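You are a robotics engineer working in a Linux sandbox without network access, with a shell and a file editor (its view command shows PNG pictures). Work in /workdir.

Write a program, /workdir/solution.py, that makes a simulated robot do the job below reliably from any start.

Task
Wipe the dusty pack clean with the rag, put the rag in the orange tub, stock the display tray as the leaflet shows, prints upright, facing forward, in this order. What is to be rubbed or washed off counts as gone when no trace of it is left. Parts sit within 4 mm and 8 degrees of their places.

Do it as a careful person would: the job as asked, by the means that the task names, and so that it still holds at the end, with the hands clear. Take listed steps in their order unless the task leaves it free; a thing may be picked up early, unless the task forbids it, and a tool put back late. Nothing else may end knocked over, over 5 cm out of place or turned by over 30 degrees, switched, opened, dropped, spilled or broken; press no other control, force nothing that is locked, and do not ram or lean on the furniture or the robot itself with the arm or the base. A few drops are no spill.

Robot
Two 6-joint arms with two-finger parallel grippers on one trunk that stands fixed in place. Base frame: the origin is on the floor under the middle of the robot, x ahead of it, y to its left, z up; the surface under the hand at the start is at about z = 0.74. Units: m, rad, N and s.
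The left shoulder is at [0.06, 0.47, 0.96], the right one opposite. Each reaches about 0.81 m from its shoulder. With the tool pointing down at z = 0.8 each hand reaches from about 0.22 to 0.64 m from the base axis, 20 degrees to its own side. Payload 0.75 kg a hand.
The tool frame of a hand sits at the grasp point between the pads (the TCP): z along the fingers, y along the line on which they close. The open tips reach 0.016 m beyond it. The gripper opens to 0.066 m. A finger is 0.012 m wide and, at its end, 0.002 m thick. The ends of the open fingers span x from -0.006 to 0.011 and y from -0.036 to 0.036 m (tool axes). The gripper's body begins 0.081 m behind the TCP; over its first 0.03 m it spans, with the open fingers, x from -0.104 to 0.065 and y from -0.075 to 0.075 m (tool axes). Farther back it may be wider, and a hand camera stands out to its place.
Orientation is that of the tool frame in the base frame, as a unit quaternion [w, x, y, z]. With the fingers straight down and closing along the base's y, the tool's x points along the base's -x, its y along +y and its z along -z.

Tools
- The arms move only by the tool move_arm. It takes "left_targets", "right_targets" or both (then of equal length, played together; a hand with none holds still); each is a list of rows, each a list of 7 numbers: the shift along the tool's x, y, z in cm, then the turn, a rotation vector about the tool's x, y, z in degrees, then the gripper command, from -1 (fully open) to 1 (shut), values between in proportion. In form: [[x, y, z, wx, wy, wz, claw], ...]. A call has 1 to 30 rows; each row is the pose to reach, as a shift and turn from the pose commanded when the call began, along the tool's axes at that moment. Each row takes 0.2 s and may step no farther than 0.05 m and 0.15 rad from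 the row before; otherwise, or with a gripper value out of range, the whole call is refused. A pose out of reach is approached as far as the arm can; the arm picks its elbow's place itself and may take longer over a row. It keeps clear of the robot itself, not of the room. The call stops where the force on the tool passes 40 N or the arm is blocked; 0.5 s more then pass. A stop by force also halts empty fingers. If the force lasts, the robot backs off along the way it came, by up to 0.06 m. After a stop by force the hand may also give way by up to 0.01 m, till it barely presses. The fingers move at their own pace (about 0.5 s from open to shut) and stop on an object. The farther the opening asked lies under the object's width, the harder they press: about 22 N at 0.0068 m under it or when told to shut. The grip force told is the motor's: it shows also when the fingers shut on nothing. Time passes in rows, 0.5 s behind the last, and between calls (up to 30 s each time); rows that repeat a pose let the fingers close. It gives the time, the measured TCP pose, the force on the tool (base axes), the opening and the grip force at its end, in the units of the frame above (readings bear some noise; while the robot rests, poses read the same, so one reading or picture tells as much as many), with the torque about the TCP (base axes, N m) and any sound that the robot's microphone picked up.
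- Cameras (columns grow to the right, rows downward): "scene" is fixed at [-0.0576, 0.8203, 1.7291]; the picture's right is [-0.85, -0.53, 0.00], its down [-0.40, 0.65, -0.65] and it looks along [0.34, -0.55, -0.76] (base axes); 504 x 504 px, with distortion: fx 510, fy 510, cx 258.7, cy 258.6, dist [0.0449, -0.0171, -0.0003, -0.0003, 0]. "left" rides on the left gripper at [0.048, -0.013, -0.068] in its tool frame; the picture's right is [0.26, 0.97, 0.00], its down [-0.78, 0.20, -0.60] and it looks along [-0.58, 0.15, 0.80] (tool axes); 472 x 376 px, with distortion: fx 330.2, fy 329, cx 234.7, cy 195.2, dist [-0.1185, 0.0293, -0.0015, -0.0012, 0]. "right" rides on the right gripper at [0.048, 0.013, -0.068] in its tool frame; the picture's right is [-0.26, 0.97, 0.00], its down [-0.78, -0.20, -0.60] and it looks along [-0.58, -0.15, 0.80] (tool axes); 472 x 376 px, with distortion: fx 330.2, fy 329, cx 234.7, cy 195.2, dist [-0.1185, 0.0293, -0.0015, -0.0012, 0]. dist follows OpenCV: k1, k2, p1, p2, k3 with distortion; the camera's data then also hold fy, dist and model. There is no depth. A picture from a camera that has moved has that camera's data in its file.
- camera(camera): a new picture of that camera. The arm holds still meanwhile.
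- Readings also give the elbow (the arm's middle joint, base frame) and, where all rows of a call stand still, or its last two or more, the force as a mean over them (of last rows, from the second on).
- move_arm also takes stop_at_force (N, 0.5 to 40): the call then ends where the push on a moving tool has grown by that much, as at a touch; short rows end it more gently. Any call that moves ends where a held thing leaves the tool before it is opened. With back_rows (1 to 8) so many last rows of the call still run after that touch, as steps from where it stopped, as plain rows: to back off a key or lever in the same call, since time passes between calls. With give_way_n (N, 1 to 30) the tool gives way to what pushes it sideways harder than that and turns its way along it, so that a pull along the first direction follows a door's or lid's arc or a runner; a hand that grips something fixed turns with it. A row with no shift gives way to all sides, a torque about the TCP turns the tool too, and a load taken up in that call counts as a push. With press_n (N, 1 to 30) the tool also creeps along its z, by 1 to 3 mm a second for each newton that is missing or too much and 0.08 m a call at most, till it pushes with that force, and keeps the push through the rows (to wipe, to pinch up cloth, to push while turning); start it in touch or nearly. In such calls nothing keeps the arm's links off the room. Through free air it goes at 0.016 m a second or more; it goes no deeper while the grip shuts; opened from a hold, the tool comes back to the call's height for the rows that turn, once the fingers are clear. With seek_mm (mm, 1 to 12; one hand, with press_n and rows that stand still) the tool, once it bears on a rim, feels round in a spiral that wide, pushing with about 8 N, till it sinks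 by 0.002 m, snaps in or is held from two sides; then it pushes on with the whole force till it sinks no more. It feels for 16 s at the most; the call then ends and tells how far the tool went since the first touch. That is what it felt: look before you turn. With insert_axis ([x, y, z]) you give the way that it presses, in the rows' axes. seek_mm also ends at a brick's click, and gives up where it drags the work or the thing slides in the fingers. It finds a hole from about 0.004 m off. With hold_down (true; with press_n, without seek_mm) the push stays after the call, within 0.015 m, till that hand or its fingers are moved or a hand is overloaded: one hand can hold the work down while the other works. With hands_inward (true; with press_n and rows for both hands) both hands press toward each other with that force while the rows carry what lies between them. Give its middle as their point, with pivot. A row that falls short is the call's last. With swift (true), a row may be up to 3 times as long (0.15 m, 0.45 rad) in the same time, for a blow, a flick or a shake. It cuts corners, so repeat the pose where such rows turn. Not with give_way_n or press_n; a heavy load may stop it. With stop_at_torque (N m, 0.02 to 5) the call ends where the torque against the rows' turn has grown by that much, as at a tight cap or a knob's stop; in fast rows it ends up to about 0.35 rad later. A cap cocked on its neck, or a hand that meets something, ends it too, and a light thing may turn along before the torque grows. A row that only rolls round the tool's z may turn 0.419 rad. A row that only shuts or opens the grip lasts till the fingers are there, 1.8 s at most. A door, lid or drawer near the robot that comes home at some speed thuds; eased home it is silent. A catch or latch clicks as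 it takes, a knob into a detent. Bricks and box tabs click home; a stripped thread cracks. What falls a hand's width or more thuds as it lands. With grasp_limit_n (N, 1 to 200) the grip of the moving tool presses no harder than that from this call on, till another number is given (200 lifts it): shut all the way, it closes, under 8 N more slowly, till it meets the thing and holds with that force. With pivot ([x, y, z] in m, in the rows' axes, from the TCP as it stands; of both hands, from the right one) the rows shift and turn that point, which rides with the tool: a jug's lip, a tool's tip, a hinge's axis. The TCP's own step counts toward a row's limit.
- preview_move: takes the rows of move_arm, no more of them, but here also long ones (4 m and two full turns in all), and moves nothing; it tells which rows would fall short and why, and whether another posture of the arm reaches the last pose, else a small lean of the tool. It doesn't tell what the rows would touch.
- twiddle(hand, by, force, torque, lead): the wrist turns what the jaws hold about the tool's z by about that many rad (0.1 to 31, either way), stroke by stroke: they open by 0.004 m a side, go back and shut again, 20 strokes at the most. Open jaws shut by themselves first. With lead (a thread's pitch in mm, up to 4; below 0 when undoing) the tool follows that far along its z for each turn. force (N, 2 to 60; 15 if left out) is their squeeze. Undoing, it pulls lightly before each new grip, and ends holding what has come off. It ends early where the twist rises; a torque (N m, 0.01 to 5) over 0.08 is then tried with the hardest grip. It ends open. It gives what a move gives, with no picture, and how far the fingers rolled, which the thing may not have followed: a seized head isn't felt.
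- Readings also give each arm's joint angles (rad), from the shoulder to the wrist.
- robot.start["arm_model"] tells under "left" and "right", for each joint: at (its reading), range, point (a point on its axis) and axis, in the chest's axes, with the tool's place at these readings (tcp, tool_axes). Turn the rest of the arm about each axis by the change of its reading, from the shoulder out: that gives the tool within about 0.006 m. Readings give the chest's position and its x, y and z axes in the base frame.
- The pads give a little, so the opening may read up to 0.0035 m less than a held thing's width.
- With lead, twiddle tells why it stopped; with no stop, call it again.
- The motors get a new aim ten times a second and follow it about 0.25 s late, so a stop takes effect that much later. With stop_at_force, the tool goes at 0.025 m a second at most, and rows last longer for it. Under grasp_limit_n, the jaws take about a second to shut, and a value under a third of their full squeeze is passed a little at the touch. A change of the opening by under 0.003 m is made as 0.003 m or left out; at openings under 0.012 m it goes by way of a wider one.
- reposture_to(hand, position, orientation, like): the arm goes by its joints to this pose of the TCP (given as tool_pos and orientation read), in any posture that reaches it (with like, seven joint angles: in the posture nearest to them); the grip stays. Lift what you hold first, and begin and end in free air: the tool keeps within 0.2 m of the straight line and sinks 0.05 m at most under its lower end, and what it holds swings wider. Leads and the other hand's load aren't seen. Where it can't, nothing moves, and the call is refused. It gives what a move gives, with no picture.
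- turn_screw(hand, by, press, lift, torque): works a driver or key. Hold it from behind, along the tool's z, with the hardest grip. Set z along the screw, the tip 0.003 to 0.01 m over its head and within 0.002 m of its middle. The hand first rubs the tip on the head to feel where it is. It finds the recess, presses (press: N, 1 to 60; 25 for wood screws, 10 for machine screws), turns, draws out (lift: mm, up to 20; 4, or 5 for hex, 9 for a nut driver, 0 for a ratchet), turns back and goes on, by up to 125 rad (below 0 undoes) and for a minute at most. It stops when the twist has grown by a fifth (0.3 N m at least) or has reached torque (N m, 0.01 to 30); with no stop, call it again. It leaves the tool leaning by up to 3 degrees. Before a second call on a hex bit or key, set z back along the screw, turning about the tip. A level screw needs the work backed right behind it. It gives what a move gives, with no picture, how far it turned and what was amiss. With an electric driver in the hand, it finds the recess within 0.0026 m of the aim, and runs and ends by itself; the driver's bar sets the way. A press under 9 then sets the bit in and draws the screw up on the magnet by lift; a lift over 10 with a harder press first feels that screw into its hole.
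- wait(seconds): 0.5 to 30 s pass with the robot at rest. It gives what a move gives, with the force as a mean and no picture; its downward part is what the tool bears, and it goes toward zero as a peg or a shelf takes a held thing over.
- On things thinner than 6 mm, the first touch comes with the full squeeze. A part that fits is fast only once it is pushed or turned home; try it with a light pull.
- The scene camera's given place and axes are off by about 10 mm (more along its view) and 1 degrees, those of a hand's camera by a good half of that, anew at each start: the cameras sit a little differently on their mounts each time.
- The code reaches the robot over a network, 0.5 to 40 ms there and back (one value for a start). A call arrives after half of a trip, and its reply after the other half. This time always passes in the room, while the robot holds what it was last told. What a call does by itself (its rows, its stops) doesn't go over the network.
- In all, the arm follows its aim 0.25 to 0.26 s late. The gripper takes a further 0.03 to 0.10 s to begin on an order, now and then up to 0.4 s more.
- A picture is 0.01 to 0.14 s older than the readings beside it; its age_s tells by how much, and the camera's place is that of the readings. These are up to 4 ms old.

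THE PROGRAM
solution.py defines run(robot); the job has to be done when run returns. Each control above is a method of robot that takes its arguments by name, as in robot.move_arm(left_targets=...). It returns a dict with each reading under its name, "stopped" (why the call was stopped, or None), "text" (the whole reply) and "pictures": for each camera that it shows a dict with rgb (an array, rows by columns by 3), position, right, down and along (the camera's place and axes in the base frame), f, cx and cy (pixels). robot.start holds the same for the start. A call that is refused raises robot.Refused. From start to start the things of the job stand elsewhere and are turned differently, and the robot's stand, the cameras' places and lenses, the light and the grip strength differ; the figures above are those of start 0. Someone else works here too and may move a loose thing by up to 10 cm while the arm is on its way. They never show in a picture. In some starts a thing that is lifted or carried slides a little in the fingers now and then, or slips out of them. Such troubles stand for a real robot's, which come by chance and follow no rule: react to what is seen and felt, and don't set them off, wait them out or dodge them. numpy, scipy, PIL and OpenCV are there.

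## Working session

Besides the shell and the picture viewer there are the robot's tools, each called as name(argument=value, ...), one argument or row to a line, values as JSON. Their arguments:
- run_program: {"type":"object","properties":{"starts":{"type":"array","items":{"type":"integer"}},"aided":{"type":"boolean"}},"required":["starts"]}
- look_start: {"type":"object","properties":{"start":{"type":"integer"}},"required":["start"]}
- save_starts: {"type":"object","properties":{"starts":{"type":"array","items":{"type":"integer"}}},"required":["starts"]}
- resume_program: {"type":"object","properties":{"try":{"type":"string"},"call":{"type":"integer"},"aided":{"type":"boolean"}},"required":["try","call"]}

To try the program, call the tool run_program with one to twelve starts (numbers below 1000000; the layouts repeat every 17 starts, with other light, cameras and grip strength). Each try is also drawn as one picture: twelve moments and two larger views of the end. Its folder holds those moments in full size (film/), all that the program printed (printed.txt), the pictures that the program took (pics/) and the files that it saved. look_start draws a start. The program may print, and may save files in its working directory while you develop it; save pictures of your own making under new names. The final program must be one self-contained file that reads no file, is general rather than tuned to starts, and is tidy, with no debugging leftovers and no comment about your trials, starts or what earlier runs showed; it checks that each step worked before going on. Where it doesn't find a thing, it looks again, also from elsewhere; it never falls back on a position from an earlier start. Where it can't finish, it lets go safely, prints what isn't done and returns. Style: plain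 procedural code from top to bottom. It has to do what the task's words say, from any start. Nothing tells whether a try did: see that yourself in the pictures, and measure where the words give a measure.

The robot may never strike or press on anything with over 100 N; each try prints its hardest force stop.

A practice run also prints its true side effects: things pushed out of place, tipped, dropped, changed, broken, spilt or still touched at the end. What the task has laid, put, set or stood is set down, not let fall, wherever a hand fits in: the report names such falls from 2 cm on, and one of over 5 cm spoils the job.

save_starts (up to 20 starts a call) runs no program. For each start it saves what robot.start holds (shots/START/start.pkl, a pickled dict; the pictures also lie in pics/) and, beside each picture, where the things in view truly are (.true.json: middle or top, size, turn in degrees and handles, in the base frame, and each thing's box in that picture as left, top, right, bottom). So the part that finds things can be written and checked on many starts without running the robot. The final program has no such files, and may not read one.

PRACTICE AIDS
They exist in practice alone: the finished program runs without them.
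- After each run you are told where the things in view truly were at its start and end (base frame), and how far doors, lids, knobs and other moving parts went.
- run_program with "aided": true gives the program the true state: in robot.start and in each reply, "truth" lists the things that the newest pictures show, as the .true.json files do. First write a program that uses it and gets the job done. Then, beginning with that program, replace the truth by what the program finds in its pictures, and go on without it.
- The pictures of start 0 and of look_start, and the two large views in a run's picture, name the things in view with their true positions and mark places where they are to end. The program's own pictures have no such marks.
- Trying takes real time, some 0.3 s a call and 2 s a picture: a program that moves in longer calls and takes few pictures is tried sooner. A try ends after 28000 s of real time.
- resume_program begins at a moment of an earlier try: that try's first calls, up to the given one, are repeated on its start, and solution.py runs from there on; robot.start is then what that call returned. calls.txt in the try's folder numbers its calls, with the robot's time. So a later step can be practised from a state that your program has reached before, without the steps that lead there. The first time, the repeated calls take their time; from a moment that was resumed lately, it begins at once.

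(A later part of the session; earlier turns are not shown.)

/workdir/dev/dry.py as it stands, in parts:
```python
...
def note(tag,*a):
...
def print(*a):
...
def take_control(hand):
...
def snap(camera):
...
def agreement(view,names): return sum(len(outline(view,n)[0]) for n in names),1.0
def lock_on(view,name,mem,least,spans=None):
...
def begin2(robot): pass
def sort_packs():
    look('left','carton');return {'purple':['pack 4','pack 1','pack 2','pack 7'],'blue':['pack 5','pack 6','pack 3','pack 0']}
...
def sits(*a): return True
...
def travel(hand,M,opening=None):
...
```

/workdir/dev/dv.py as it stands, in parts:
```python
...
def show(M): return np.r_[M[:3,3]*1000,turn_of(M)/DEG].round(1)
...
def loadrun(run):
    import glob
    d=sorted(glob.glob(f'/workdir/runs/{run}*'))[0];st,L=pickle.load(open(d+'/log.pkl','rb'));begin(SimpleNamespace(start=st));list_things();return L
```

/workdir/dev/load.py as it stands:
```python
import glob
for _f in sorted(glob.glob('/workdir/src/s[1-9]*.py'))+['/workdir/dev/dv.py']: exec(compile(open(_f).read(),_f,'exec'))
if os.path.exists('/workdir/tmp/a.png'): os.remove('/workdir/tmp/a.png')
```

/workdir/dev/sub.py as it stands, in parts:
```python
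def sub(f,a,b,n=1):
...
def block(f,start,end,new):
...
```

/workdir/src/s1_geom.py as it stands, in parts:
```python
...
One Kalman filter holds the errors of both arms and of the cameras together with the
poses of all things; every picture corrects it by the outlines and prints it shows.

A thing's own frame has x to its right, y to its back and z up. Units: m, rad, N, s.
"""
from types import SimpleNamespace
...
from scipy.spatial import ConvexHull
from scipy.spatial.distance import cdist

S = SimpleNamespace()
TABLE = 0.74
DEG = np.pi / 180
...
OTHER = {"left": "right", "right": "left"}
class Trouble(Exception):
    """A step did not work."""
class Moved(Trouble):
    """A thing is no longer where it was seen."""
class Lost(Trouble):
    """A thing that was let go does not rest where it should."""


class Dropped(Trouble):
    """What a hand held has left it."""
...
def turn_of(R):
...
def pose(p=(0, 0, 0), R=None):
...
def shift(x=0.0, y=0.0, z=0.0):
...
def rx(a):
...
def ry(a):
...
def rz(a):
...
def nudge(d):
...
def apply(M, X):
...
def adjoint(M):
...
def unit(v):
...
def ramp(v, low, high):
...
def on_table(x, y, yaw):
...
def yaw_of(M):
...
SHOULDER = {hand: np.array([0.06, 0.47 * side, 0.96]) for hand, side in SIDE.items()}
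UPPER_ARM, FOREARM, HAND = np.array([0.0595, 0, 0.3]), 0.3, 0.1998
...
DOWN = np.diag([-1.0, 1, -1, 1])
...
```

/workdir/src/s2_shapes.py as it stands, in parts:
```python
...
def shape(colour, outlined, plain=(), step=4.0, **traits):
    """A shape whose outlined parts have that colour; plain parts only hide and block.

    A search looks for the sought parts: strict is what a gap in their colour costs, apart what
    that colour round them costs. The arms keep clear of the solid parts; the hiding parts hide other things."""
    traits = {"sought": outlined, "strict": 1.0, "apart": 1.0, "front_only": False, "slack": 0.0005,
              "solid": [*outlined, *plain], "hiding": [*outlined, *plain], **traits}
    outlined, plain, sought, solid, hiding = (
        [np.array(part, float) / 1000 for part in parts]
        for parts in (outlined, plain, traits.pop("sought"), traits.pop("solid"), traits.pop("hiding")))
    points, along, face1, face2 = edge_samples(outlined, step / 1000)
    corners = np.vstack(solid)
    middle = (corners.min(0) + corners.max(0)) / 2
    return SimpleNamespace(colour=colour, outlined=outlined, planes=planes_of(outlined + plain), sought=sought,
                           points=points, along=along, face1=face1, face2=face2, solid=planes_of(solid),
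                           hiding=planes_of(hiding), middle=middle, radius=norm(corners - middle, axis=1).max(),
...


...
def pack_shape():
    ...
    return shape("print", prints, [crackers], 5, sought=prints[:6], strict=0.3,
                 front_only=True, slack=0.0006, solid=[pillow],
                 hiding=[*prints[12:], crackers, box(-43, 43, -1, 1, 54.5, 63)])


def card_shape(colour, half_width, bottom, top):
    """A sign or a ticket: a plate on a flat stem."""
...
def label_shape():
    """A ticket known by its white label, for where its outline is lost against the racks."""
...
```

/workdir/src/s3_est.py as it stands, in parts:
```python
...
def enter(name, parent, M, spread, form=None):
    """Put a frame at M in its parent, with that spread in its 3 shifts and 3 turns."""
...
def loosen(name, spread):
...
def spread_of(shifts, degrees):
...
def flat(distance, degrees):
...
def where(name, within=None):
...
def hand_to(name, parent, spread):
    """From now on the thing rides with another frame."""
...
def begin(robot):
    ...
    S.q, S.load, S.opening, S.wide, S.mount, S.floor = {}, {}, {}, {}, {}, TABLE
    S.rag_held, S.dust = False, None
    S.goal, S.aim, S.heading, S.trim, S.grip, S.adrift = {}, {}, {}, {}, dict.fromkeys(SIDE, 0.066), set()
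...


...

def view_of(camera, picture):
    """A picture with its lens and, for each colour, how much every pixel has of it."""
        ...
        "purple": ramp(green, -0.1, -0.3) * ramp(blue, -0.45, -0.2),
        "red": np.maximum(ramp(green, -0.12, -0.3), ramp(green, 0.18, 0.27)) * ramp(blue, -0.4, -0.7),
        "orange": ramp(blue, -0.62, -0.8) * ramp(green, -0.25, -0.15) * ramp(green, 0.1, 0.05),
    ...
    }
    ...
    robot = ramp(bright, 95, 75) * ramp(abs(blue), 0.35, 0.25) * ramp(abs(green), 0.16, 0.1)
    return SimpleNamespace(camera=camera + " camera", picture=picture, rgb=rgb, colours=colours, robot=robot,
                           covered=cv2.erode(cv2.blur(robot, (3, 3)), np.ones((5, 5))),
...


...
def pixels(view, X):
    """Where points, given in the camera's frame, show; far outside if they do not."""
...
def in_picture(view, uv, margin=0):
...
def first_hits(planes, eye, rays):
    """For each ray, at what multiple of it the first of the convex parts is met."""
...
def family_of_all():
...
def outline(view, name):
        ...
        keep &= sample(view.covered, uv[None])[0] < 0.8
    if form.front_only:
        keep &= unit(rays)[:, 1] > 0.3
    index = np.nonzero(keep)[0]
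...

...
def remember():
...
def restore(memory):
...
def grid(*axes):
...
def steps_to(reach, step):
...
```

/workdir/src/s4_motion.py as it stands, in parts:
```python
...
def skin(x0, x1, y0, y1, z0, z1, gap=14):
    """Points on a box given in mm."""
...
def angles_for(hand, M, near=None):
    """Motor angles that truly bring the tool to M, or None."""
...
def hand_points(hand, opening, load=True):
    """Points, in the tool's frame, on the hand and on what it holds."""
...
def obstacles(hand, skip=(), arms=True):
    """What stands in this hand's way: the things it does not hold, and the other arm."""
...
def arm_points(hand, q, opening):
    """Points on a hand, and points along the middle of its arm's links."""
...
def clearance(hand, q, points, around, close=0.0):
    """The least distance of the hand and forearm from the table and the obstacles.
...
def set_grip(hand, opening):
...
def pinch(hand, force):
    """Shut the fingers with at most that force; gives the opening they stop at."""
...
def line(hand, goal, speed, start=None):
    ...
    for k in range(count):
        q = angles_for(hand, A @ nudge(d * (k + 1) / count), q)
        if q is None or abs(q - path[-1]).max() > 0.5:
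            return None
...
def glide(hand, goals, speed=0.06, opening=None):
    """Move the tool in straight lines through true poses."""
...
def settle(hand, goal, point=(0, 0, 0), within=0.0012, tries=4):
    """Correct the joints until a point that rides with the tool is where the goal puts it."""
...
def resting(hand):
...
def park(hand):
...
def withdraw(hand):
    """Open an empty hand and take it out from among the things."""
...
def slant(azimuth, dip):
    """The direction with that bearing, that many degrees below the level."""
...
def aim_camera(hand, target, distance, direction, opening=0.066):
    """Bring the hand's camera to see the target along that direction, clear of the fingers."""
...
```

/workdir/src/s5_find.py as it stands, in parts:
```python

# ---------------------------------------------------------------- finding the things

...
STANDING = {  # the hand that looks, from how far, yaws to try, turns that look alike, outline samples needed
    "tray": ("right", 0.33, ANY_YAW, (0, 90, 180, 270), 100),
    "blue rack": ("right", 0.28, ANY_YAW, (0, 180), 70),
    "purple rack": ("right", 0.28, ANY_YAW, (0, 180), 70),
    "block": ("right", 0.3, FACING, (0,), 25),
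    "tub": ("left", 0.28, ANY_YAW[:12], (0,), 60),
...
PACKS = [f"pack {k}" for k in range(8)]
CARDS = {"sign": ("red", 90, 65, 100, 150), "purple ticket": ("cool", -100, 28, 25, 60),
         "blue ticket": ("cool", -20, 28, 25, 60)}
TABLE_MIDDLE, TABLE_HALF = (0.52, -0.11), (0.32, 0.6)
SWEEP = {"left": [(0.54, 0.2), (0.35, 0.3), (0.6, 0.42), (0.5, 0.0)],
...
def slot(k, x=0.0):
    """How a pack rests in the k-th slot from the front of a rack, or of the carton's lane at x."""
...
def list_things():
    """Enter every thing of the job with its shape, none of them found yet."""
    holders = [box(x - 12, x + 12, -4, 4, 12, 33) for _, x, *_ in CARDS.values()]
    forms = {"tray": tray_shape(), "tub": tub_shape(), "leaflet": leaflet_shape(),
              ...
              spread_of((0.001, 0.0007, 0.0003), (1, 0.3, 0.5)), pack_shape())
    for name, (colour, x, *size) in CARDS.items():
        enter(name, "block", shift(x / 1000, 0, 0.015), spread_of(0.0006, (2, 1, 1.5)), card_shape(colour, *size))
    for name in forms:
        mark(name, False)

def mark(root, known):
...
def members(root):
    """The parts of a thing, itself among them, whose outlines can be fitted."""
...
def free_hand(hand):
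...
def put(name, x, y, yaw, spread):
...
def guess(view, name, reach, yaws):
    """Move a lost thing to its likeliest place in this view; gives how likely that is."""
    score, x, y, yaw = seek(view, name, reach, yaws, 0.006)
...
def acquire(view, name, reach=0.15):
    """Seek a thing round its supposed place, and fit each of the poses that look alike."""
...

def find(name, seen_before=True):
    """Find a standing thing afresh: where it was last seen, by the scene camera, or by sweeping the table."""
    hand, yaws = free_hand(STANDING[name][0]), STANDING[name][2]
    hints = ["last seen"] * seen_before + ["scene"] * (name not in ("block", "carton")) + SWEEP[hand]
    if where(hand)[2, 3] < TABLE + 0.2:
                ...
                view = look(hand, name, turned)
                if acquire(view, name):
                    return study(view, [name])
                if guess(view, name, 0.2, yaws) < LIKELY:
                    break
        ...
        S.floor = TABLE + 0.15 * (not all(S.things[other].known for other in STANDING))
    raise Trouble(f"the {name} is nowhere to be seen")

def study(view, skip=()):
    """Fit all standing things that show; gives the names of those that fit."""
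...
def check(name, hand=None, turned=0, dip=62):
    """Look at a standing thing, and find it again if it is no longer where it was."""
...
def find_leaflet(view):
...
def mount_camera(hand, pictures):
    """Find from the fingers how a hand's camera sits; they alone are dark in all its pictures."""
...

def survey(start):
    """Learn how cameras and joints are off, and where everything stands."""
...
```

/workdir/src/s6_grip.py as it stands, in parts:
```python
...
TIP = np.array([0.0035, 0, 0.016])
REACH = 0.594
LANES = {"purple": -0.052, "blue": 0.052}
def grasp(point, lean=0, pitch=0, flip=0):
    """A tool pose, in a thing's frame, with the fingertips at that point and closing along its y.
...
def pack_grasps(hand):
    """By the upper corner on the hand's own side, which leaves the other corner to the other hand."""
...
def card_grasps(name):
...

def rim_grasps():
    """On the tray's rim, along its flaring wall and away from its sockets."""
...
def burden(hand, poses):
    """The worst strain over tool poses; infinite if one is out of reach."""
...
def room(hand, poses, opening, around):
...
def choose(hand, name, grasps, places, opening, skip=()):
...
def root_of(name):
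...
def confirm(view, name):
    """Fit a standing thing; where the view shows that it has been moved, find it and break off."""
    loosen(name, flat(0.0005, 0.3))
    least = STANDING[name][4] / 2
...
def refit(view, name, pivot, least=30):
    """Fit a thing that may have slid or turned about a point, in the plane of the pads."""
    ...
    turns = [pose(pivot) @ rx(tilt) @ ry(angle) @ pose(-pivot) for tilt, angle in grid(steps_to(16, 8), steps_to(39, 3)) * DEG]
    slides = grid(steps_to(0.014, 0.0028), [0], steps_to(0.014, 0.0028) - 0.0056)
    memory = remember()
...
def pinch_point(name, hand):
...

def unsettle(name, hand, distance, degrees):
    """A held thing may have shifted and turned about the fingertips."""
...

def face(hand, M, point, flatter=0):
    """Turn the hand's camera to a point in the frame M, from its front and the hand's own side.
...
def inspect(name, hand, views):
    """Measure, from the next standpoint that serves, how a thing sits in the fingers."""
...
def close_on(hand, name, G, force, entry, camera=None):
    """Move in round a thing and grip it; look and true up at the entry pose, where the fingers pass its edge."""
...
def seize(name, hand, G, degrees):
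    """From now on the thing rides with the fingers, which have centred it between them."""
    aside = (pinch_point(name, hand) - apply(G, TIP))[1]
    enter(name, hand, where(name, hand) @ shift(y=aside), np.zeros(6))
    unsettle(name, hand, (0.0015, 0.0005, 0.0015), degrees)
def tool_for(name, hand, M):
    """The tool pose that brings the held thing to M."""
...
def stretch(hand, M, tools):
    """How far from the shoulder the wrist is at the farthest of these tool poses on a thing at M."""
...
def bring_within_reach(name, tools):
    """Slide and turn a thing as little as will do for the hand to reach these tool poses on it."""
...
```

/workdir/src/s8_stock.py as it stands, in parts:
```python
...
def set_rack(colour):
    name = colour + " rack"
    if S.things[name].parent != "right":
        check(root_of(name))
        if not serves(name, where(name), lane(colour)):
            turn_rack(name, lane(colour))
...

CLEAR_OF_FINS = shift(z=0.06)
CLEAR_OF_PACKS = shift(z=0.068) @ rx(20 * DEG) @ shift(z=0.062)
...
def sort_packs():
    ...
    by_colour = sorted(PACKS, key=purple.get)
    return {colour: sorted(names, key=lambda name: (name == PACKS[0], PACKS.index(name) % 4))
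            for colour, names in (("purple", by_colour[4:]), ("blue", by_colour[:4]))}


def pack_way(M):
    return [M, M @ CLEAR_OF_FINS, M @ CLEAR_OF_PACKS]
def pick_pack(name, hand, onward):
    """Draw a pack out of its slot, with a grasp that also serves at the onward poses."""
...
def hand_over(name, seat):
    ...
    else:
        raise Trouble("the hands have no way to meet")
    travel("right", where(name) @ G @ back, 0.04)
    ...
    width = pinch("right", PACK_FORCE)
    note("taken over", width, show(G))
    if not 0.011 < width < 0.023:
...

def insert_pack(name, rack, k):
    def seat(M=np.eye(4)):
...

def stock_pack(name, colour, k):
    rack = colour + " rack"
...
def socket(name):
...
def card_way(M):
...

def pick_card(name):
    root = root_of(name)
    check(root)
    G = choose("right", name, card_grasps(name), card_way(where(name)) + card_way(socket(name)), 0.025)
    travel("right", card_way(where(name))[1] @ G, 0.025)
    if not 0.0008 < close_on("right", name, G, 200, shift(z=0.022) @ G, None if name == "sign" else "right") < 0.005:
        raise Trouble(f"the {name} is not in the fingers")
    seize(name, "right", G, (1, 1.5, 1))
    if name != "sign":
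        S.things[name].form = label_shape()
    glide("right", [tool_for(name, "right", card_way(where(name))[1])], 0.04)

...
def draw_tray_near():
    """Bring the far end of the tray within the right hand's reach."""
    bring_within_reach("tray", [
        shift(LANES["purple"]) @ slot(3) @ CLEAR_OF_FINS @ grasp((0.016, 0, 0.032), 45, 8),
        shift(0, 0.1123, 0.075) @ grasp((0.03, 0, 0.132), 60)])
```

View /workdir/tmp/a.png

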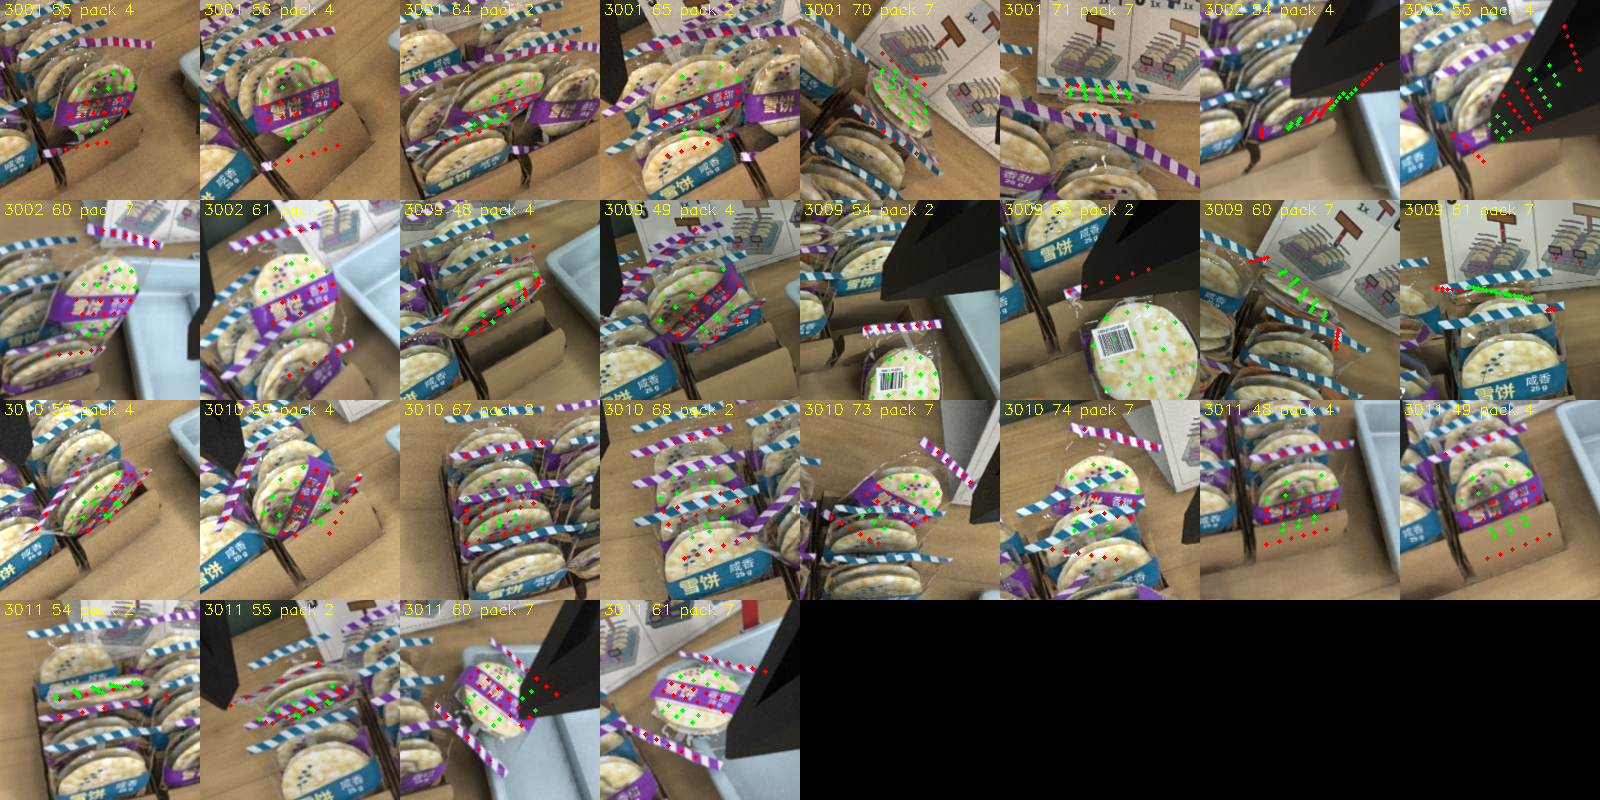

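```bash
cd /workdir && cp -r src tmp/src_ctx6 && python - <<'EOF'
exec(open('dev/sub.py').read())
# ---- s1
sub('src/s1_geom.py','from scipy.spatial.distance import cdist\n','from scipy.spatial.distance import cdist\nfrom scipy.spatial.transform import Rotation\n')
sub('src/s1_geom.py','''poses of all things; every picture corrects it by the outlines and prints it shows.
''','''poses of all things; every picture corrects it by the outlines and prints it shows.
What slips or is moved is sought again, picked up and passed between the hands until
the right hand holds it as its place needs.
''')
sub('src/s1_geom.py','''"""A thing that was let go does not rest where it should."""''','''"""A thing that no hand holds is not where it should be."""''')
# ---- s2
sub('src/s2_shapes.py','"front_only": False','"printed": False')
sub('src/s2_shapes.py','front_only=True','printed=True',0)
sub('src/s2_shapes.py','''    that colour round them costs. The arms keep clear of the solid parts; the hiding parts hide other things."""''','''    that colour round them costs. The arms keep clear of the solid parts; the hiding parts hide other things.
    What is printed does not show edge on."""''')
open('src/s2_shapes.py','a').write('''

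# ---------------------------------------------------------------- paint: colour, side (-1 front), points, weight

def dabs(colour, side, x, z, depth, weight=1.0):
    return colour, side, np.c_[x, np.full(len(x), side * depth), z] / 1000, weight


def pack_paint(ink):
    across = np.arange(-33, 34, 13.2)
    x, z = grid(np.arange(-32, 33, 16), (-33, -24, -8, 4, 16, 32)).T
    disc = np.hypot(x, z) < 38
    bare = disc & (abs(z + 4) > 15)
    return [*(dabs(ink, side, *grid(across + 2.5, (-58.8, 59.2)).T, 0, 2) for side in (-1, 1)),
            dabs(ink, -1, *grid(across, (-11, 3)).T, 7),
            dabs("pale", -1, x[bare], z[bare], 6, 0.7), dabs("pale", 1, x[disc], z[disc], 7, 0.6)]


def card_paint(ink, label, half_width, bottom, top):
    x, z = grid(np.r_[np.linspace(2.5 - half_width, half_width - 2.5, 6), -6, 6],
                np.r_[np.linspace(3, bottom - 6, 4), np.linspace(bottom + 2, top - 2.5, 5)]).T
    card = (z > bottom) | (abs(x) < 9)
    inner = (abs(x) < half_width - 5) & (z > bottom + 4) & (z < top - 5)
    return [dabs(ink, -1, x[card & ~inner], z[card & ~inner], 1.5), dabs(label, -1, x[inner], z[inner], 1.5),
            dabs(ink, 1, x[card], z[card], 1.5)]
''')
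# ---- s3
sub('src/s3_est.py','''    if form.front_only:
        keep &= unit(rays)[:, 1] > 0.3''','''    if form.printed:
        keep &= abs(unit(rays)[:, 1]) > 0.3''')
block('src/s3_est.py','''        "red": np.maximum''','''    return SimpleNamespace(camera=camera''','''        "red": ramp(green, -0.12, -0.3) * ramp(blue, -0.4, -0.7),
        "yellow": ramp(green, 0.18, 0.27) * ramp(blue, -0.4, -0.7),
        "orange": ramp(blue, -0.62, -0.8) * ramp(green, -0.25, -0.15) * ramp(green, 0.1, 0.05),
        "green": ramp(green, 0.09, 0.16) * ramp(abs(blue + 0.05), 0.35, 0.25) * ramp(bright, 60, 90),
        "label": ramp(blue, 0.2, 0.0) * ramp(green, -0.16, -0.06) * ramp(bright, 35, 55),
        "teal": ramp(blue, 0.28, 0.55) * ramp(green, -0.1, 0.05),
        "pale": ramp(blue / 2 + green, -0.16, -0.1) * ramp(blue, -0.02, -0.1) * ramp(bright, 60, 90),
    }
    robot = ramp(bright, 95, 75) * ramp(abs(blue), 0.35, 0.25) * ramp(abs(green), 0.16, 0.1)
    colours["sign"] = filled_in(np.maximum(colours["red"], colours["yellow"]))
    colours["print"] = np.maximum(colours["teal"], colours["purple"])
    colours["paper"] = colours["label"] * ramp(blue, -0.4, -0.28) * (1 - robot)
''')
sub('src/s3_est.py','def view_of(','''def filled_in(mask):
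    return cv2.morphologyEx(mask, cv2.MORPH_CLOSE, np.ones((7, 7), np.uint8))


def view_of(''')
sub('src/s3_est.py','S.rag_held, S.dust = False, None','S.rag_held, S.dust, S.home, S.paint, S.tumbled = False, None, {}, {}, set()')
# ---- s4
sub('src/s4_motion.py','''        q = angles_for(hand, A @ nudge(d * (k + 1) / count), q)
        if q is None or''','''        M = A @ nudge(d * (k + 1) / count)
        inward = unit(SHOULDER[hand] - apply(M, (0, 0, -HAND)))
        for short in (0, 0.001, 0.002, 0.004, 0.007):
            q = angles_for(hand, pose(short * inward) @ M, path[-1])
            if q is not None:
                break
        if q is None or''')
# ---- s5
block('src/s5_find.py','CARDS = {','TABLE_MIDDLE','''CARDS = {"sign": (90, 65, 100, 150), "purple ticket": (-100, 28, 25, 60),  # holder's x, half width, plate's bottom, top
         "blue ticket": (-20, 28, 25, 60)}
INK = {"purple": "purple", "blue": "teal", "sign": "sign"}
''')
sub('src/s5_find.py','for _, x, *_ in CARDS.values()]','for x, *_ in CARDS.values()]')
block('src/s5_find.py','    for name, (colour, x, *size) in CARDS','    for name in forms:\n        mark','''    for name, (x, *size) in CARDS.items():
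        colours = ("red", "yellow") if name == "sign" else (INK[name.split()[0]], "paper")
        S.paint[name] = card_paint(*colours, *size)
        enter(name, "block", shift(x / 1000, 0, 0.015), spread_of(0.0006, (2, 1, 1.5)),
              card_shape("sign" if name == "sign" else "cool", *size))
''')
sub('src/s5_find.py','''    hand, yaws = free_hand(STANDING[name][0]), STANDING[name][2]
    hints = ["last seen"] * seen_before + ["scene"]''','''    hand, yaws, before = free_hand(STANDING[name][0]), STANDING[name][2], where(name)
    hints = ["last seen"] * (name in S.home) + ["scene"]''')
sub('src/s5_find.py','def find(name, seen_before=True):','def find(name):')
sub('src/s5_find.py','''                if acquire(view, name):
                    return''','''                if acquire(view, name):
                    S.home[name] = where(name) @ inv(before) @ S.home.get(name, before)
                    return''')
sub('src/s5_find.py','''    raise Trouble(f"the {name} is nowhere to be seen")''','''    put(name, *before[:2, 3], yaw_of(before), flat(0.03, 10))
    mark(name, False)
    raise Trouble(f"the {name} is nowhere to be seen")''')
block('src/s5_find.py','def survey(start):',None,'''def calibrate():
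    """Learn how the hands' cameras sit."""
    start = S.robot.start
    S.floor = TABLE + 0.15
    find_leaflet(view_of("scene", start["pictures"]["scene"]))
    for hand in SIDE:
        take_control(hand)
    for hand in SIDE:
        pictures = [start["pictures"][hand]]
        for turned in (25, -25, 50):
            travel(hand, resting(hand) @ rz(turned * DEG))
            pictures.append(snap(hand).picture)
            if mount_camera(hand, pictures):
                break


def survey():
    """Learn where everything stands, and by that how the joints are off."""
    for name in [name for name in STANDING if not S.things[name].known]:
        if name == "carton":
            park("right")
            for turned, dip in ((0, 55), (-35, 48), (30, 48)):
                check("tray", "left", turned, dip)
        find(name)
        check(name, turned=30, dip=52)
    park("left")
    view = snap("scene")
    if study(view):
        find_leaflet(view)
    S.home = {name: where(name) for name in STANDING}
''')
# ---- s6
sub('src/s6_grip.py','def rim_grasps():','''def any_pinches(name):
    """By the faces of a pack or a card, from all round."""
    if name in PACKS:
        spots = [(x, z, np.arctan2(2 * x, z)) for x, z in grid((-0.016, 0, 0.016), (-0.032, 0, 0.032)) if x or z]
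    else:
        half, bottom, top = np.array(CARDS[name][1:]) / 1000
        spots = [(0, top - 0.018, 0), (0, min(0.6 * bottom, 0.025), np.pi)]
        spots += [(side * (half - 0.016), (bottom + top) / 2, side * np.pi / 2) for side in (-1, 1)]
    return [(abs(lean) / 40 + (pitch / 16) ** 2, shift(x, 0, z) @ ry(outward) @ grasp((0, 0, 0), lean, pitch, flip))
            for x, z, outward in spots for lean in (-40, -20, 0, 20, 40) for flip in (0, 1)
            for pitch in ((0, -12, 12, -22, 22) if name in PACKS else (0,))]


def edge_grasps(name):
    """Across the plate or the stem of a lying card, from its front or its back."""
    half, bottom, top = np.array(CARDS[name][1:]) / 1000
    level = (bottom + top) / 2
    spots = [(1.0, side * 0.68 * half, level, 0) for side in (-1, 1)]
    spots += [(0.3 - z, 0, z, 90) for z in (0.085, 0.06, 0.035, 0.012)] if name == "sign" else [
        (0, 0, level, 90), (0.5, 0, 0.011, 90)]
    return [(cost + abs(lean) / 8, shift(x, 0, z) @ ry(turned * DEG) @ grasp((0, 0, 0), lean, pitch, flip))
            for cost, x, z, turned in spots for pitch in (-90, 90) for lean in (0, -12, 12) for flip in (0, 1)]


def thickness(name, G):
    """How thick a flat thing is between the fingertips of that grasp."""
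    point, across = apply(G, TIP) * (1, 0, 1), G[:3, 1]
    return 0.2 - sum(first_hits(S.things[name].form.solid, point + 0.1 * way, -way[None])[0] for way in (across, -across))


def rim_grasps():''')
sub('src/s6_grip.py','''    """Fit a standing thing; where the view shows that it has been moved, find it and break off."""
    loosen''','''    """Fit a thing at rest; break off where the view shows that a standing one has been moved."""
    if name not in STANDING:
        return lock_on(view, name, [name], 20) > 0
    loosen''')
sub('src/s6_grip.py','steps_to(0.014, 0.0028) - 0.0056)','steps_to(0.02, 0.0028))')
sub('src/s6_grip.py','''    aside = (pinch_point(name, hand) - apply(G, TIP))[1]
    enter(name, hand, where(name, hand) @ shift(y=aside), np.zeros(6))''','''    across = np.round(G[:3, 1])
    aside = across * (across @ (pinch_point(name, hand) - apply(G, TIP)))
    enter(name, hand, where(name, hand) @ pose(aside), np.zeros(6))''')
sub('src/s6_grip.py','across = np.round(G[:3, 1])','across = np.eye(3)[abs(G[:3, 1]).argmax()]')
EOF
cat > src/s7z_loose.py <<'EOF'


# ---------------------------------------------------------------- finding what has fallen

CELL = 0.004
CONVINCING = 5


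def witness(view, name):
    """A view's camera, how far off the known things are in it, and how much each pixel speaks for the thing's colours.

    Colours that a known thing accounts for say little."""
    C, p = where(view.camera), view.picture
    uv = grid(np.arange(0, view.size[0], 3.0), np.arange(0, view.size[1], 3.0))
    lens = np.array([[p["f"], 0, p["cx"]], [0, p.get("fy", p["f"]), p["cy"]], [0, 0, 1]])
    rays = np.c_[cv2.undistortPoints(uv[:, None], lens, np.array(p.get("dist", np.zeros(5))))[:, 0], np.ones(len(uv))]
    depth, known = np.full(len(uv), 9.0), {colour: np.zeros(len(uv), np.float32) for colour, *_ in S.paint[name]}
    for other in family_of_all():
        into = inv(where(other)) @ C
        eye, local = into[:3, 3], rays @ into[:3, :3].T
        reach = first_hits(S.things[other].form.hiding, eye, local)
        front = reach < depth
        depth[front] = reach[front]
        for colour, explained in known.items():
            alike = [points for its, side, points, _ in S.paint.get(other, ()) if its == colour and side * eye[1] > 0]
            explained[front] = (cdist(eye + reach[front, None] * local[front], np.vstack(alike)).min(1) < 0.013 if alike else
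                                other == "leaflet" or (other, colour) == ("tray", "paper")
                                or ("rack" in other and colour != "pale"))

    def full(image):
        return cv2.resize(image.reshape(-(-view.size[1] // 3), -1), tuple(view.size), interpolation=cv2.INTER_NEAREST)

    evidence = {}
    for colour, explained in known.items():
        has = filled_in(view.colours[colour])
        evidence[colour] = has * (1 - 0.9 * cv2.dilate(full(explained), np.ones((9, 9)))) - 0.5 * (1 - has) * (1 - view.covered)
    return view, inv(C), full(depth), evidence


def rate(paint, R, t, witnesses, blur):
    """How well the views bear out the paint at each of these turns and places."""
    score = np.zeros(len(t))
    for view, into, depth, evidence in witnesses:
        turned, moved = into[:3, :3] @ R, apply(into, t)
        facing = -(turned[:, :, 1] * unit(moved)).sum(1)
        for colour, side, points, weight in paint:
            shown = side * facing > 0
            X = np.float32(points @ turned[shown].transpose(0, 2, 1) + moved[shown, None])
            uv = pixels(view, X)
            u, v = np.clip(uv + 0.5, 0, view.size - 1).astype(int).transpose(2, 0, 1)
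            seen = in_picture(view, uv) & (X[..., 2] < depth[v, u] + 0.008)
            tally = (cv2.GaussianBlur(evidence[colour], (0, 0), blur)[v, u] * seen).sum(1)
            score[shown] += weight * (1 + abs(facing[shown])) / 2 * tally
    return score / len(witnesses)


def solid_cells(spot):
    """The first of the cells round a spot, and how deep each lies in the table or in a known thing."""
    steps = steps_to(0.24, CELL), steps_to(0.24, CELL), np.arange(-0.02, 0.16, CELL)
    X = np.stack(np.meshgrid(*steps, indexing="ij"), -1) + (*spot[:2], TABLE)
    deep = np.maximum(TABLE - X[..., 2], 0)
    for other in family_of_all():
        form, local = S.things[other].form, apply(inv(where(other)), X)
        near = ((local > form.skin.min(0)) & (local < form.skin.max(0))).all(-1)
        for planes in form.solid:
            deep[near] = np.maximum(deep[near], -(local[near] @ planes[:, :3].T + planes[:, 3]).max(1))
    return X[0, 0, 0], deep


def seats_for(name):
    if name in CARDS:
        return [where("block") @ shift(CARDS[name][0] / 1000, 0, 0.015), socket(name)]
    lanes = (("carton", -0.05), ("carton", 0.05), ("purple rack", 0), ("blue rack", 0))
    return [where(holder) @ slot(k, x) for holder, x in lanes for k in range(4)]


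def likeliest(name, witnesses, last, count=20000):
    """The score and the pose that fit the views best: many guesses, each bettered by ever smaller random steps.

    The guesses lie on the table, lean anyhow, stand as the thing last did, or sit askew in a slot."""
    form, random = S.things[name].form, np.random.default_rng(len(witnesses))
    paint = [(colour, side, points - form.middle, weight) for colour, side, points, weight in S.paint[name]]
    body = np.vstack([points for _, side, points, _ in paint if side > 0])
    corner, deep = solid_cells(last[:3, 3])

    def turns(number, degrees):
        return Rotation.from_rotvec(random.normal(size=(number, 3)) * degrees * DEG).as_matrix()

    def value(R, t, size):
        cells = np.clip((body @ R.transpose(0, 2, 1) + t[:, None] - corner) / CELL + 0.5, 0, np.array(deep.shape) - 1)
        sunk = deep[tuple(cells.astype(int).T)].sum(0)
        return rate(paint, R, t, witnesses, 1 + 60 * form.radius * size) - 60 * (1.2 - size) * sunk

    seats = random.choice([seat for seat in seats_for(name) if norm((seat - last)[:2, 3]) < 0.15] + [last], count)
    sides = random.choice([rx(side * np.pi / 2)[:3, :3] for side in (-1, 1)], count)
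    R = np.vstack([turns(count, (0, 0, 360)) @ turns(count, 8) @ sides, turns(count, 360),
                   last[:3, :3] @ turns(count, (15, 25, 15)),
                   seats[:, :3, :3] @ turns(count, (6, 0, 4)) @ turns(count, random.random((count, 1)) ** 2 * (0, 150, 0))])
    t = apply(last, form.middle) + random.normal(size=(4 * count, 3)) * np.repeat([0.08, 0.05, 0.02, 0], count)[:, None]
    t[:, 2] = TABLE + random.random(4 * count) * np.repeat([0.025, 0.13, 0.13, 0], count)
    inside = form.middle + random.normal(size=(count, 3)) * (0.02, 0.003, 0.015) * random.random((count, 1))
    t[-count:] = seats[:, :3, 3] + (seats[:, :3, :3] @ inside[..., None])[..., 0]
    best = np.argsort(-value(R, t, 1).reshape(4, -1))[:, :300] + np.arange(4)[:, None] * count
    for size in np.geomspace(1, 0.05, 28):
        tries = 9000 // best.size
        R, t = (np.repeat(guesses[best.ravel()], tries, 0) for guesses in (R, t))
        step = size * random.random((len(t), 1)) * (np.arange(len(t)) % tries > 0)[:, None]
        R, t = R @ turns(len(t), 22 * step), t + random.normal(size=t.shape) * 0.018 * step
        score = value(R, t, size).reshape(-1, tries)
        best = (np.arange(len(score)) * tries + score.argmax(1))[np.argsort(-score.max(1))[:int(0.85 * len(score)) + 1]]
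    return score.max(), pose(t[best[0]], R[best[0]]) @ pose(-form.middle)


def views_round(spot, normal, distance, used):
    """Pictures of a spot by the empty hands: square on to that normal, but each from a new direction."""
    options = [(hand, slant(np.arctan2(*(spot - SHOULDER[hand])[1::-1]) + turned * DEG, dip))
               for hand in SIDE if not held(hand) for turned in (0, -35, 35) for dip in (32, 50, 72)]

    def merit(option):
        hand, direction = option
        again = sum(ramp(direction @ earlier, 0.8, 1) for earlier in used)
        return abs(direction @ normal) - again - norm(spot - SHOULDER[hand])

    while options:
        options.sort(key=merit)
        hand, direction = options.pop()
        if aim_camera(hand, spot, distance, direction):
            used.append(direction)
            view = snap(hand)
            study(view)
            yield view


def locate(name):
    """Find a pack or a card that has fallen, and measure how it lies from two sides."""
    last, middle, witnesses, used = where(name), S.things[name].form.middle, [], []
    spot = np.r_[apply(last, middle)[:2], TABLE + 0.06 * (name in PACKS)]
    for holder in ("carton", "tray", "block"):
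        loosen(holder, flat(0.002, 1))
    for aside in ((0, 0), (0, 0), (-0.08, 0.12), (-0.08, -0.12), (0.1, 0)):
        S.floor = TABLE + 0.15
        try:
            views = views_round(spot + (*aside, 0), last[:3, 1] / 3, 0.3, used)
            witnesses += [witness(view, name) for _, view in zip(range(3), views)]
        finally:
            S.floor = TABLE
        score, M = likeliest(name, witnesses, shift(*aside) @ last) if witnesses else (0, last)
        note("likeliest", name, f"{score:.1f}", show(M))
        if score > CONVINCING:
            if name in PACKS and np.trace(inv(last) @ M @ ry(np.pi)) > np.trace(inv(last) @ M):
                M = M @ UPSIDE_DOWN
            enter(name, None, M, np.zeros(6))
            loosen_about(name, middle, 0.004, 4)
            fits = 0
            for _, view in zip(range(4), views_round(apply(M, middle), M[:3, 1], 0.24, [])):
                fits += refit(view, name, middle, 20)
                mark(name, False)
                witnesses.append(witness(view, name))
                mark(name, True)
                if fits == 2:
                    note("located", name, show(where(name)))
                    if name in PACKS and norm(turn_of(inv(last) @ where(name))) > 60 * DEG:
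                        S.tumbled.add(name)
                    return
            mark(name, False)
    enter(name, None, last, np.zeros(6))
    mark(name, False)
    raise Trouble(f"the {name} is nowhere to be seen")


# ---------------------------------------------------------------- picking it up, and passing things between the hands

UPSIDE_DOWN = shift(0.0051) @ ry(np.pi)
CLEAR_OF_FINS = shift(z=0.06)
CLEAR_OF_PACKS = shift(z=0.068) @ rx(20 * DEG) @ shift(z=0.062)
MEETING = shift(0.36, 0, 0.975) @ rz(-np.pi / 2)
PACK_FORCE, PACK_GAP = 7, 0.026


def pack_way(M):
    return [M, M @ CLEAR_OF_FINS, M @ CLEAR_OF_PACKS]


def way_out(name):
    """A fallen thing that stands goes up in its own plane; one that lies goes up and toward the table's middle."""
    M = where(name)
    middle, normal = apply(M, S.things[name].form.middle), M[:3, 1] * np.sign(M[0, 1])
    if abs(normal[2]) > 0.7:
        inward = np.clip(0.36 - middle[0], -0.03, 0.05)
        return [M, shift(z=0.03) @ M, shift(inward, 0, 0.07) @ M, shift(inward, 0, 0.12) @ M]
    up = unit((0, 0, 1) - normal * normal[2])
    upright = pose(middle, np.c_[np.cross(normal, up), normal, up])
    return [step @ inv(upright) @ M for step in pack_way(upright)]


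def holds_well(name, hand, G):
    width = thickness(name, G)
    return max(0.6 * width - 0.001, width - 0.007) < S.opening[hand] < min(1.25 * width + 0.001, width + 0.005)


def force_for(name, G):
    return PACK_FORCE if name in PACKS else 200 if thickness(name, G) < 0.006 else 16


def pick_up(name):
    """Take a fallen pack or card by whichever hand and grasp has room."""
    way, back, options = way_out(name), shift(z=-0.05), []
    for hand in SIDE:
        park(hand)
        if name in PACKS:
            grasps = [(cost - 1.5, G) for cost, G in pack_grasps(hand)] + any_pinches(name)
        else:
            grasps = [(cost - 3, G) for cost, G in card_grasps(name) if hand == "right"] + any_pinches(name) + edge_grasps(name)
        options += [(cost + burden(hand, [way[0] @ G @ back] + [M @ G for M in way]), hand, G) for cost, G in grasps]
    around = {hand: obstacles(hand, [name]) for hand in SIDE}
    options = sorted((option for option in options if option[0] < np.inf), key=lambda option: option[0])
    for least in (0.008, 0.004):
        for _, hand, G in options:
            opening = PACK_GAP if name in PACKS else min(thickness(name, G) + 0.022, 0.066)
            if room(hand, [way[0] @ G, way[0] @ G @ back], opening, around[hand]) > least:
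                return take(name, hand, G, opening)
    raise Trouble(f"no hand has room to take the {name}")


def take(name, hand, G, opening):
    """Grip a fallen thing and lift it; round a lying card the fingertips go down till they touch."""
    travel(hand, where(name) @ G @ shift(z=-0.05), opening)
    confirm(snap(hand), name)
    by_edges = abs(G[1, 1]) < 0.5
    entry = G @ shift(z=-0.014 if by_edges else -0.034)
    close_on(hand, name, G @ shift(z=0.0045 * by_edges), force_for(name, G), entry, hand)
    note("picked up", name, hand, show(G), thickness(name, G))
    if not holds_well(name, hand, G):
        raise Lost(name)
    way = way_out(name)
    seize(name, hand, G, 3)
    glide(hand, [tool_for(name, hand, M) for M in way[1:]], 0.05)


def meetings(name, giver):
    """Stages between the hands with the thing's poses on them, the easiest first; a pack shows its front."""
    options, middle = [], S.things[name].form.middle
    for turned, tilted, rolled, flipped in grid((0, -30, 30, 55), (0, 30, 60), np.arange(-150, 181, 30), (0, 180)):
        stage = MEETING @ rz(SIDE[giver] * turned * DEG) @ rx(-tilted * DEG)
        M = stage @ ry(rolled * DEG) @ rz(flipped * DEG) @ pose(-middle)
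        if not (flipped and name in PACKS):
            unusual = 3 * bool(turned or tilted or rolled) * (name in PACKS)
            options.append((unusual + (abs(turned) + tilted) / 90 + burden(giver, [tool_for(name, giver, M)]), stage, tilted, M))
    return [option[1:] for option in sorted(options, key=lambda option: option[0]) if option[0] < np.inf]


def taking_grasp(name, giver, M, grasps, opening):
    """The other hand's best grasp on the thing at M, with its cost; None if there is none."""
    taker, back = OTHER[giver], shift(z=-0.05)
    q = angles_for(giver, tool_for(name, giver, M), S.goal[giver])
    if q is None:
        return None
    around = obstacles(taker, [name], False)[0], arm_points(giver, q, S.opening[giver])
    options = [(cost + burden(taker, [M @ G, M @ G @ back]), G) for cost, G in grasps]
    for cost, G in sorted(options, key=lambda option: option[0])[:30]:
        if cost < np.inf and room(taker, [M @ G, M @ G @ back], opening, around) > 0.01:
            return cost, G
    return None


def right_way_up(view, name):
    """A pack looks nearly the same upside down; keep the way up that fits its band."""
    memory, fits, hand = remember(), [], S.things[name].parent
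    for D in (np.eye(4), UPSIDE_DOWN):
        enter(name, hand, where(name, hand) @ D, spread_of(0.002, 2))
        fits.append((lock_on(view, name, [name], 30) and agreement(view, [name])[1], remember()))
        restore(memory)
    note("way up", str([round(float(fit[0]), 2) for fit in fits]))
    if abs(fits[0][0] - fits[1][0]) > 0.06:
        restore(max(fits, key=lambda fit: fit[0])[1])
        S.tumbled.discard(name)


def hand_over(name, wanted):
    """Pass a thing to the other hand: the right one takes it by a wanted grasp, the left one leaves room for that."""
    giver, opening = S.things[name].parent, 0.04 if name in PACKS else 0.028
    taker = OTHER[giver]
    park(taker)
    if taker == "right":
        grasps = wanted + [(cost + 8, G) for cost, G in any_pinches(name)]
    else:
        goal = apply(min(wanted, key=lambda option: option[0])[1], (0, 0, -0.01))
        grasps = [(cost + 150 * max(0.06 - norm(apply(G, (0, 0, -0.01)) - goal), 0), G) for cost, G in any_pinches(name)]

    def clear_of_giver():
        mine = apply(where(giver, name), hand_points(giver, S.opening[giver], False))
        return [(cost, G) for cost, G in grasps if cdist(apply(G, hand_points(taker, opening, False)), mine).min() > 0.007]

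    free, plans = clear_of_giver(), []
    for k, (stage, tilted, M) in enumerate(meetings(name, giver)[:40]):
        found = taking_grasp(name, giver, M, free, opening)
        if found and room(giver, [tool_for(name, giver, M)], S.opening[giver], obstacles(giver)) > 0.02:
            plans.append((found[0] + k / 20, stage, tilted, M))
            if found[0] < min(cost for cost, _ in free) + 1.5:
                break
    if not plans:
        raise Trouble("the hands have no way to meet")
    _, stage, tilted, M = min(plans, key=lambda plan: plan[0])
    travel(giver, tool_for(name, giver, M))
    unsettle(name, giver, 0.001, (5, 2, 3))
    view = inspect(name, giver, face(taker, stage, (0, 0, 0), 12 - 0.7 * tilted))
    if name in S.tumbled:
        right_way_up(view, name)
    note("shown", name, show(inv(MEETING) @ where(name)))
    found = taking_grasp(name, giver, where(name), clear_of_giver(), opening)
    if not found:
        raise Trouble("the hands have no way to meet")
    G = found[1]
    travel(taker, where(name) @ G @ shift(z=-0.05), opening)
    glide(taker, [where(name) @ G], 0.04)
    settle(taker, where(name) @ G, TIP, 0.001, 3)
    pinch(taker, force_for(name, G))
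    note("taken over", show(G))
    if not holds_well(name, taker, G):
        raise Trouble(f"the {name} is not in the {taker} hand's fingers")
    seize(name, taker, G, 3)
    set_grip(giver, max(S.wide[giver], opening))
    glide(giver, [where(giver) @ shift(z=-0.06)])
    park(giver)


def fetch(name, grasps, way):
    """Get a pack or a card into the right hand, held about as by one of these grasps, so that it can go that way."""
    if S.things[name].parent not in SIDE:
        pick_up(name)
    around = obstacles("right", [name, *PACKS], False)
    wanted = [(cost + burden("right", [M @ G for M in way]), G) for cost, G in grasps]
    wanted = [(cost, G) for cost, G in wanted if cost < np.inf and room("right", [M @ G for M in way], 0.026, around) > 0.008]
    if not wanted:
        raise Trouble(f"the place for the {name} is out of reach")
    for _ in range(5):
        if S.things[name].parent == "right" and name not in S.tumbled:
            G = where("right", name)
            if burden("right", [M @ G for M in way]) < np.inf and any(
                    norm(apply(G, TIP) - apply(H, TIP)) < 0.022 and norm(turn_of(inv(G) @ H)) < 0.5 for _, H in grasps):
                return
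        hand_over(name, wanted)
    raise Trouble(f"the {name} does not come to lie right in the hand")
EOF
python - <<'EOF'
exec(open('/workdir/dev/sub.py').read())
block('src/s6_grip.py','def unsettle(','def face(','''def loosen_about(name, point, distance, degrees):
    A, at = adjoint(pose(point)), S.things[name].at
    S.P[at, at] += A @ np.diag(spread_of(distance, degrees) ** 2) @ A.T


def unsettle(name, hand, distance, degrees):
    """A held thing may have shifted and turned about the fingertips."""
    loosen_about(name, pinch_point(name, hand), distance, degrees)


''')
f='src/s8_stock.py'
block(f,'CLEAR_OF_FINS = shift','def sort_packs','')
sub(f,'''    return {colour: sorted(names, key=lambda name: (name == PACKS[0], PACKS.index(name) % 4))
            for colour, names in (("purple", by_colour[4:]), ("blue", by_colour[:4]))}''','''    S.packs = {}
    for colour, names in (("purple", by_colour[4:]), ("blue", by_colour[:4])):
        S.packs[colour] = sorted(names, key=lambda name: (name == PACKS[0], PACKS.index(name) % 4))
        S.paint.update(dict.fromkeys(names, pack_paint(INK[colour])))''')
block(f,'def pack_way(M)','def insert_pack','''def pick_pack(name):
    """Draw a pack out of the carton with the left hand."""
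    park("right")
    tools = {other: where(other, "carton") @ CLEAR_OF_FINS @ grasp((-0.016, 0, 0.032), -55, 12) for other in members("carton")}
    if len(tools) > 1 and PACKS[1] not in tools and stretch("left", where("carton"), [tools[name]]) > REACH:
        bring_within_reach("carton", list(tools.values()))
    G = choose("left", name, pack_grasps("left"), pack_way(where(name)) + [MEETING], PACK_GAP, PACKS)
    travel("left", where(name) @ shift(z=0.05) @ G, PACK_GAP)
    if not any(confirm(view, "carton") for _, view in zip(range(3), face("right", where(name), (0, 0, 0.07)))):
        raise Moved("carton")
    close_on("left", name, G, PACK_FORCE, shift(z=0.036) @ G, "right")
    note("pack gripped", name, show(G))
    if not holds_well(name, "left", G):
        raise Lost(name)
    way = pack_way(where(name))
    seize(name, "left", G, (3, 2, 3))
    glide("left", [tool_for(name, "left", M) for M in way[1:]], 0.05)


''')
block(f,'def stock_pack','# ------------------------------------------------','''def stock_pack(colour, turn_no):
    """Stock a rack with its next pack, from the rear slot to the front one."""
    name, rack, k = S.packs[colour][turn_no], colour + " rack", 3 - turn_no
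    if S.things[name].parent is None and sits(name, where(rack) @ slot(k), (0.0035, 0.005, 0.0035), 6):
        return hand_to(name, rack, np.zeros(6))
    if S.things[name].parent == "carton":
        pick_pack(name)
    fetch(name, pack_grasps("right"), pack_way(where(rack) @ slot(k)))
    insert_pack(name, rack, k)


''')
sub(f,'''def pick_card(name):
    root = root_of(name)
    check(root)
''','''def pick_card(name):
    check("block")
''')
block(f,'    if not 0.0008 < close_on','    glide("right", [tool_for(name, "right", card_way(where(name))[1])], 0.04)','''    close_on("right", name, G, 200, shift(z=0.022) @ G, None if name == "sign" else "right")
    if not holds_well(name, "right", G):
        raise Lost(name)
    seize(name, "right", G, (1, 1.5, 1))
''')
sub(f,'''    if S.things[name].parent != "right":
        pick_card(name)
    travel''','''    if S.things[name].parent is None and sits(name, socket(name), 0.003, 6):
        return hand_to(name, "tray", np.zeros(6))
    if S.things[name].parent == "block":
        pick_card(name)
    fetch(name, card_grasps(name), card_way(socket(name)))
    if name != "sign":
        S.things[name].form = label_shape()
    travel''')
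EOF
cat > src/s9_run.py <<'EOF'


# ---------------------------------------------------------------- the job

def take_note_of(trouble):
    """Forget the place of whatever the trouble has shown to be elsewhere."""
    names = held(trouble.args[0]) if isinstance(trouble, Dropped) else trouble.args * isinstance(trouble, (Moved, Lost))
    for name in names:
        if name == "rag":
            S.rag_held = False
            continue
        note("forget", name, show(where(name)))
        hand_to(name, None, np.zeros(6))
        mark(name, False)
        if name in STANDING:
            S.things[name].pose = on_table(*where(name)[:2, 3], yaw_of(where(name)))
        elif name in CARDS:
            S.things[name].form = card_shape(INK[name.split()[0]], *CARDS[name][1:])


def recover():
    """Take the empty hands out of the way, and find again all that has been seen before and is missing."""
    for hand in SIDE:
        if not held(hand):
            withdraw(hand)
    for name in S.home:
        if not S.things[name].known:
            find(name)
    for name in PACKS + list(CARDS):
        if S.things[name].parent is None and not S.things[name].known:
            locate(name)


def attempt(step, *arguments):
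    """Do a step; after trouble, sort things out and go on from where they are. Gives whether it got done."""
    for tries in range(6):
        try:
            if tries:
                recover()
            step(*arguments)
            return True
        except (Trouble, S.robot.Refused, np.linalg.LinAlgError) as trouble:
            print(f"{step.__name__}: {type(trouble).__name__}: {trouble}")
            take_note_of(trouble)
    return False


def set_down(hand):
    """Lower what a hand holds to a free spot of the table, as flat as the hand allows, and let go."""
    name, options = held(hand)[0], []
    G, middle = (DOWN, (0, 0, 0)) if name == "rag" else (where(hand, name), S.things[name].form.middle)
    points, around = hand_points(hand, S.opening[hand]), obstacles(hand)
    tilts = (0, -50, 50, -90, 90) if name in S.paint else (0,)
    for x, y, yaw, tilt in grid(np.arange(0.28, 0.6, 0.04), steps_to(0.24, 0.06), np.arange(0, 360, 45), tilts):
        M = on_table(x, y + 0.35 * SIDE[hand], yaw * DEG) @ rx(tilt * DEG)
        M = shift(z=TABLE + 0.002 - apply(M @ G, points)[:, 2].min()) @ M
        options.append((apply(M, middle)[2] + norm((M - where(hand))[:2, 3]) / 20, M @ G))
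    for _, tool in sorted(options, key=lambda option: option[0]):
        above = shift(z=0.12) @ tool
        if burden(hand, [tool, above]) < 1 and clearance(hand, angles_for(hand, tool), points, around) > 0.0015:
            travel(hand, above)
            glide(hand, [shift(z=-0.003) @ tool], 0.04)
            set_grip(hand, S.wide[hand])
            take_note_of(Dropped(hand))
            return
    raise Trouble(f"there is no free spot for the {name}")


def clear_hands():
    for hand in sorted(SIDE, key=lambda hand: bool(held(hand))):
        try:
            if held(hand):
                set_down(hand)
            withdraw(hand)
        except (Trouble, S.robot.Refused) as trouble:
            print(f"The {hand} hand is not clear: {trouble}")


def run(robot):
    begin(robot)
    list_things()
    job = [("look round", calibrate), ("find the things", survey), ("tell the packs apart", sort_packs),
           ("wipe the dusty pack", wipe), ("put the rag in the tub", put_rag_away), ("draw the tray near", draw_tray_near)]
    job += [(f"set the {colour} rack", set_rack, colour) for colour in LANES]
    job += [(f"stock {colour} pack {k + 1}", stock_pack, colour, k) for colour in LANES for k in range(4)]
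    job.insert(-1, ("put the carton back", put_back, "carton"))
    job += [("plug in the sign", plug_card, "sign"), ("put the tray back", put_back, "tray")]
    job += [(f"plug in the {colour} ticket", plug_card, colour + " ticket") for colour in LANES]
    undone = []
    while job:
        words, step, *arguments = job.pop(0)
        if not attempt(step, *arguments):
            undone.append(words)
            if step is not put_back:
                break
    clear_hands()
    undone += [words for words, *_ in job]
    print("Not done: " + ", ".join(undone) if undone else "The job is done.")
EOF
python - <<'EOF'
exec(open('/workdir/dev/sub.py').read())
sub('src/s8_stock.py','''    """Bring the far end of the tray within the right hand's reach."""
''','''    """Bring the far end of the tray within the right hand's reach."""
    for hand in SIDE:
        park(hand)
''')
sub('dev/dv.py','begin(SimpleNamespace(start=st));list_things();return L','''begin(SimpleNamespace(start=st));list_things()
    S.paint.update({p:pack_paint('purple' if k in (1,2,4,7) else 'teal') for k,p in enumerate(PACKS)});return L''')
EOF
cat dev/dry.py dry.sh; sed -n '/def wipe/,/^def rag_in/p' src/s7_wipe.py | head -5
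```

```text
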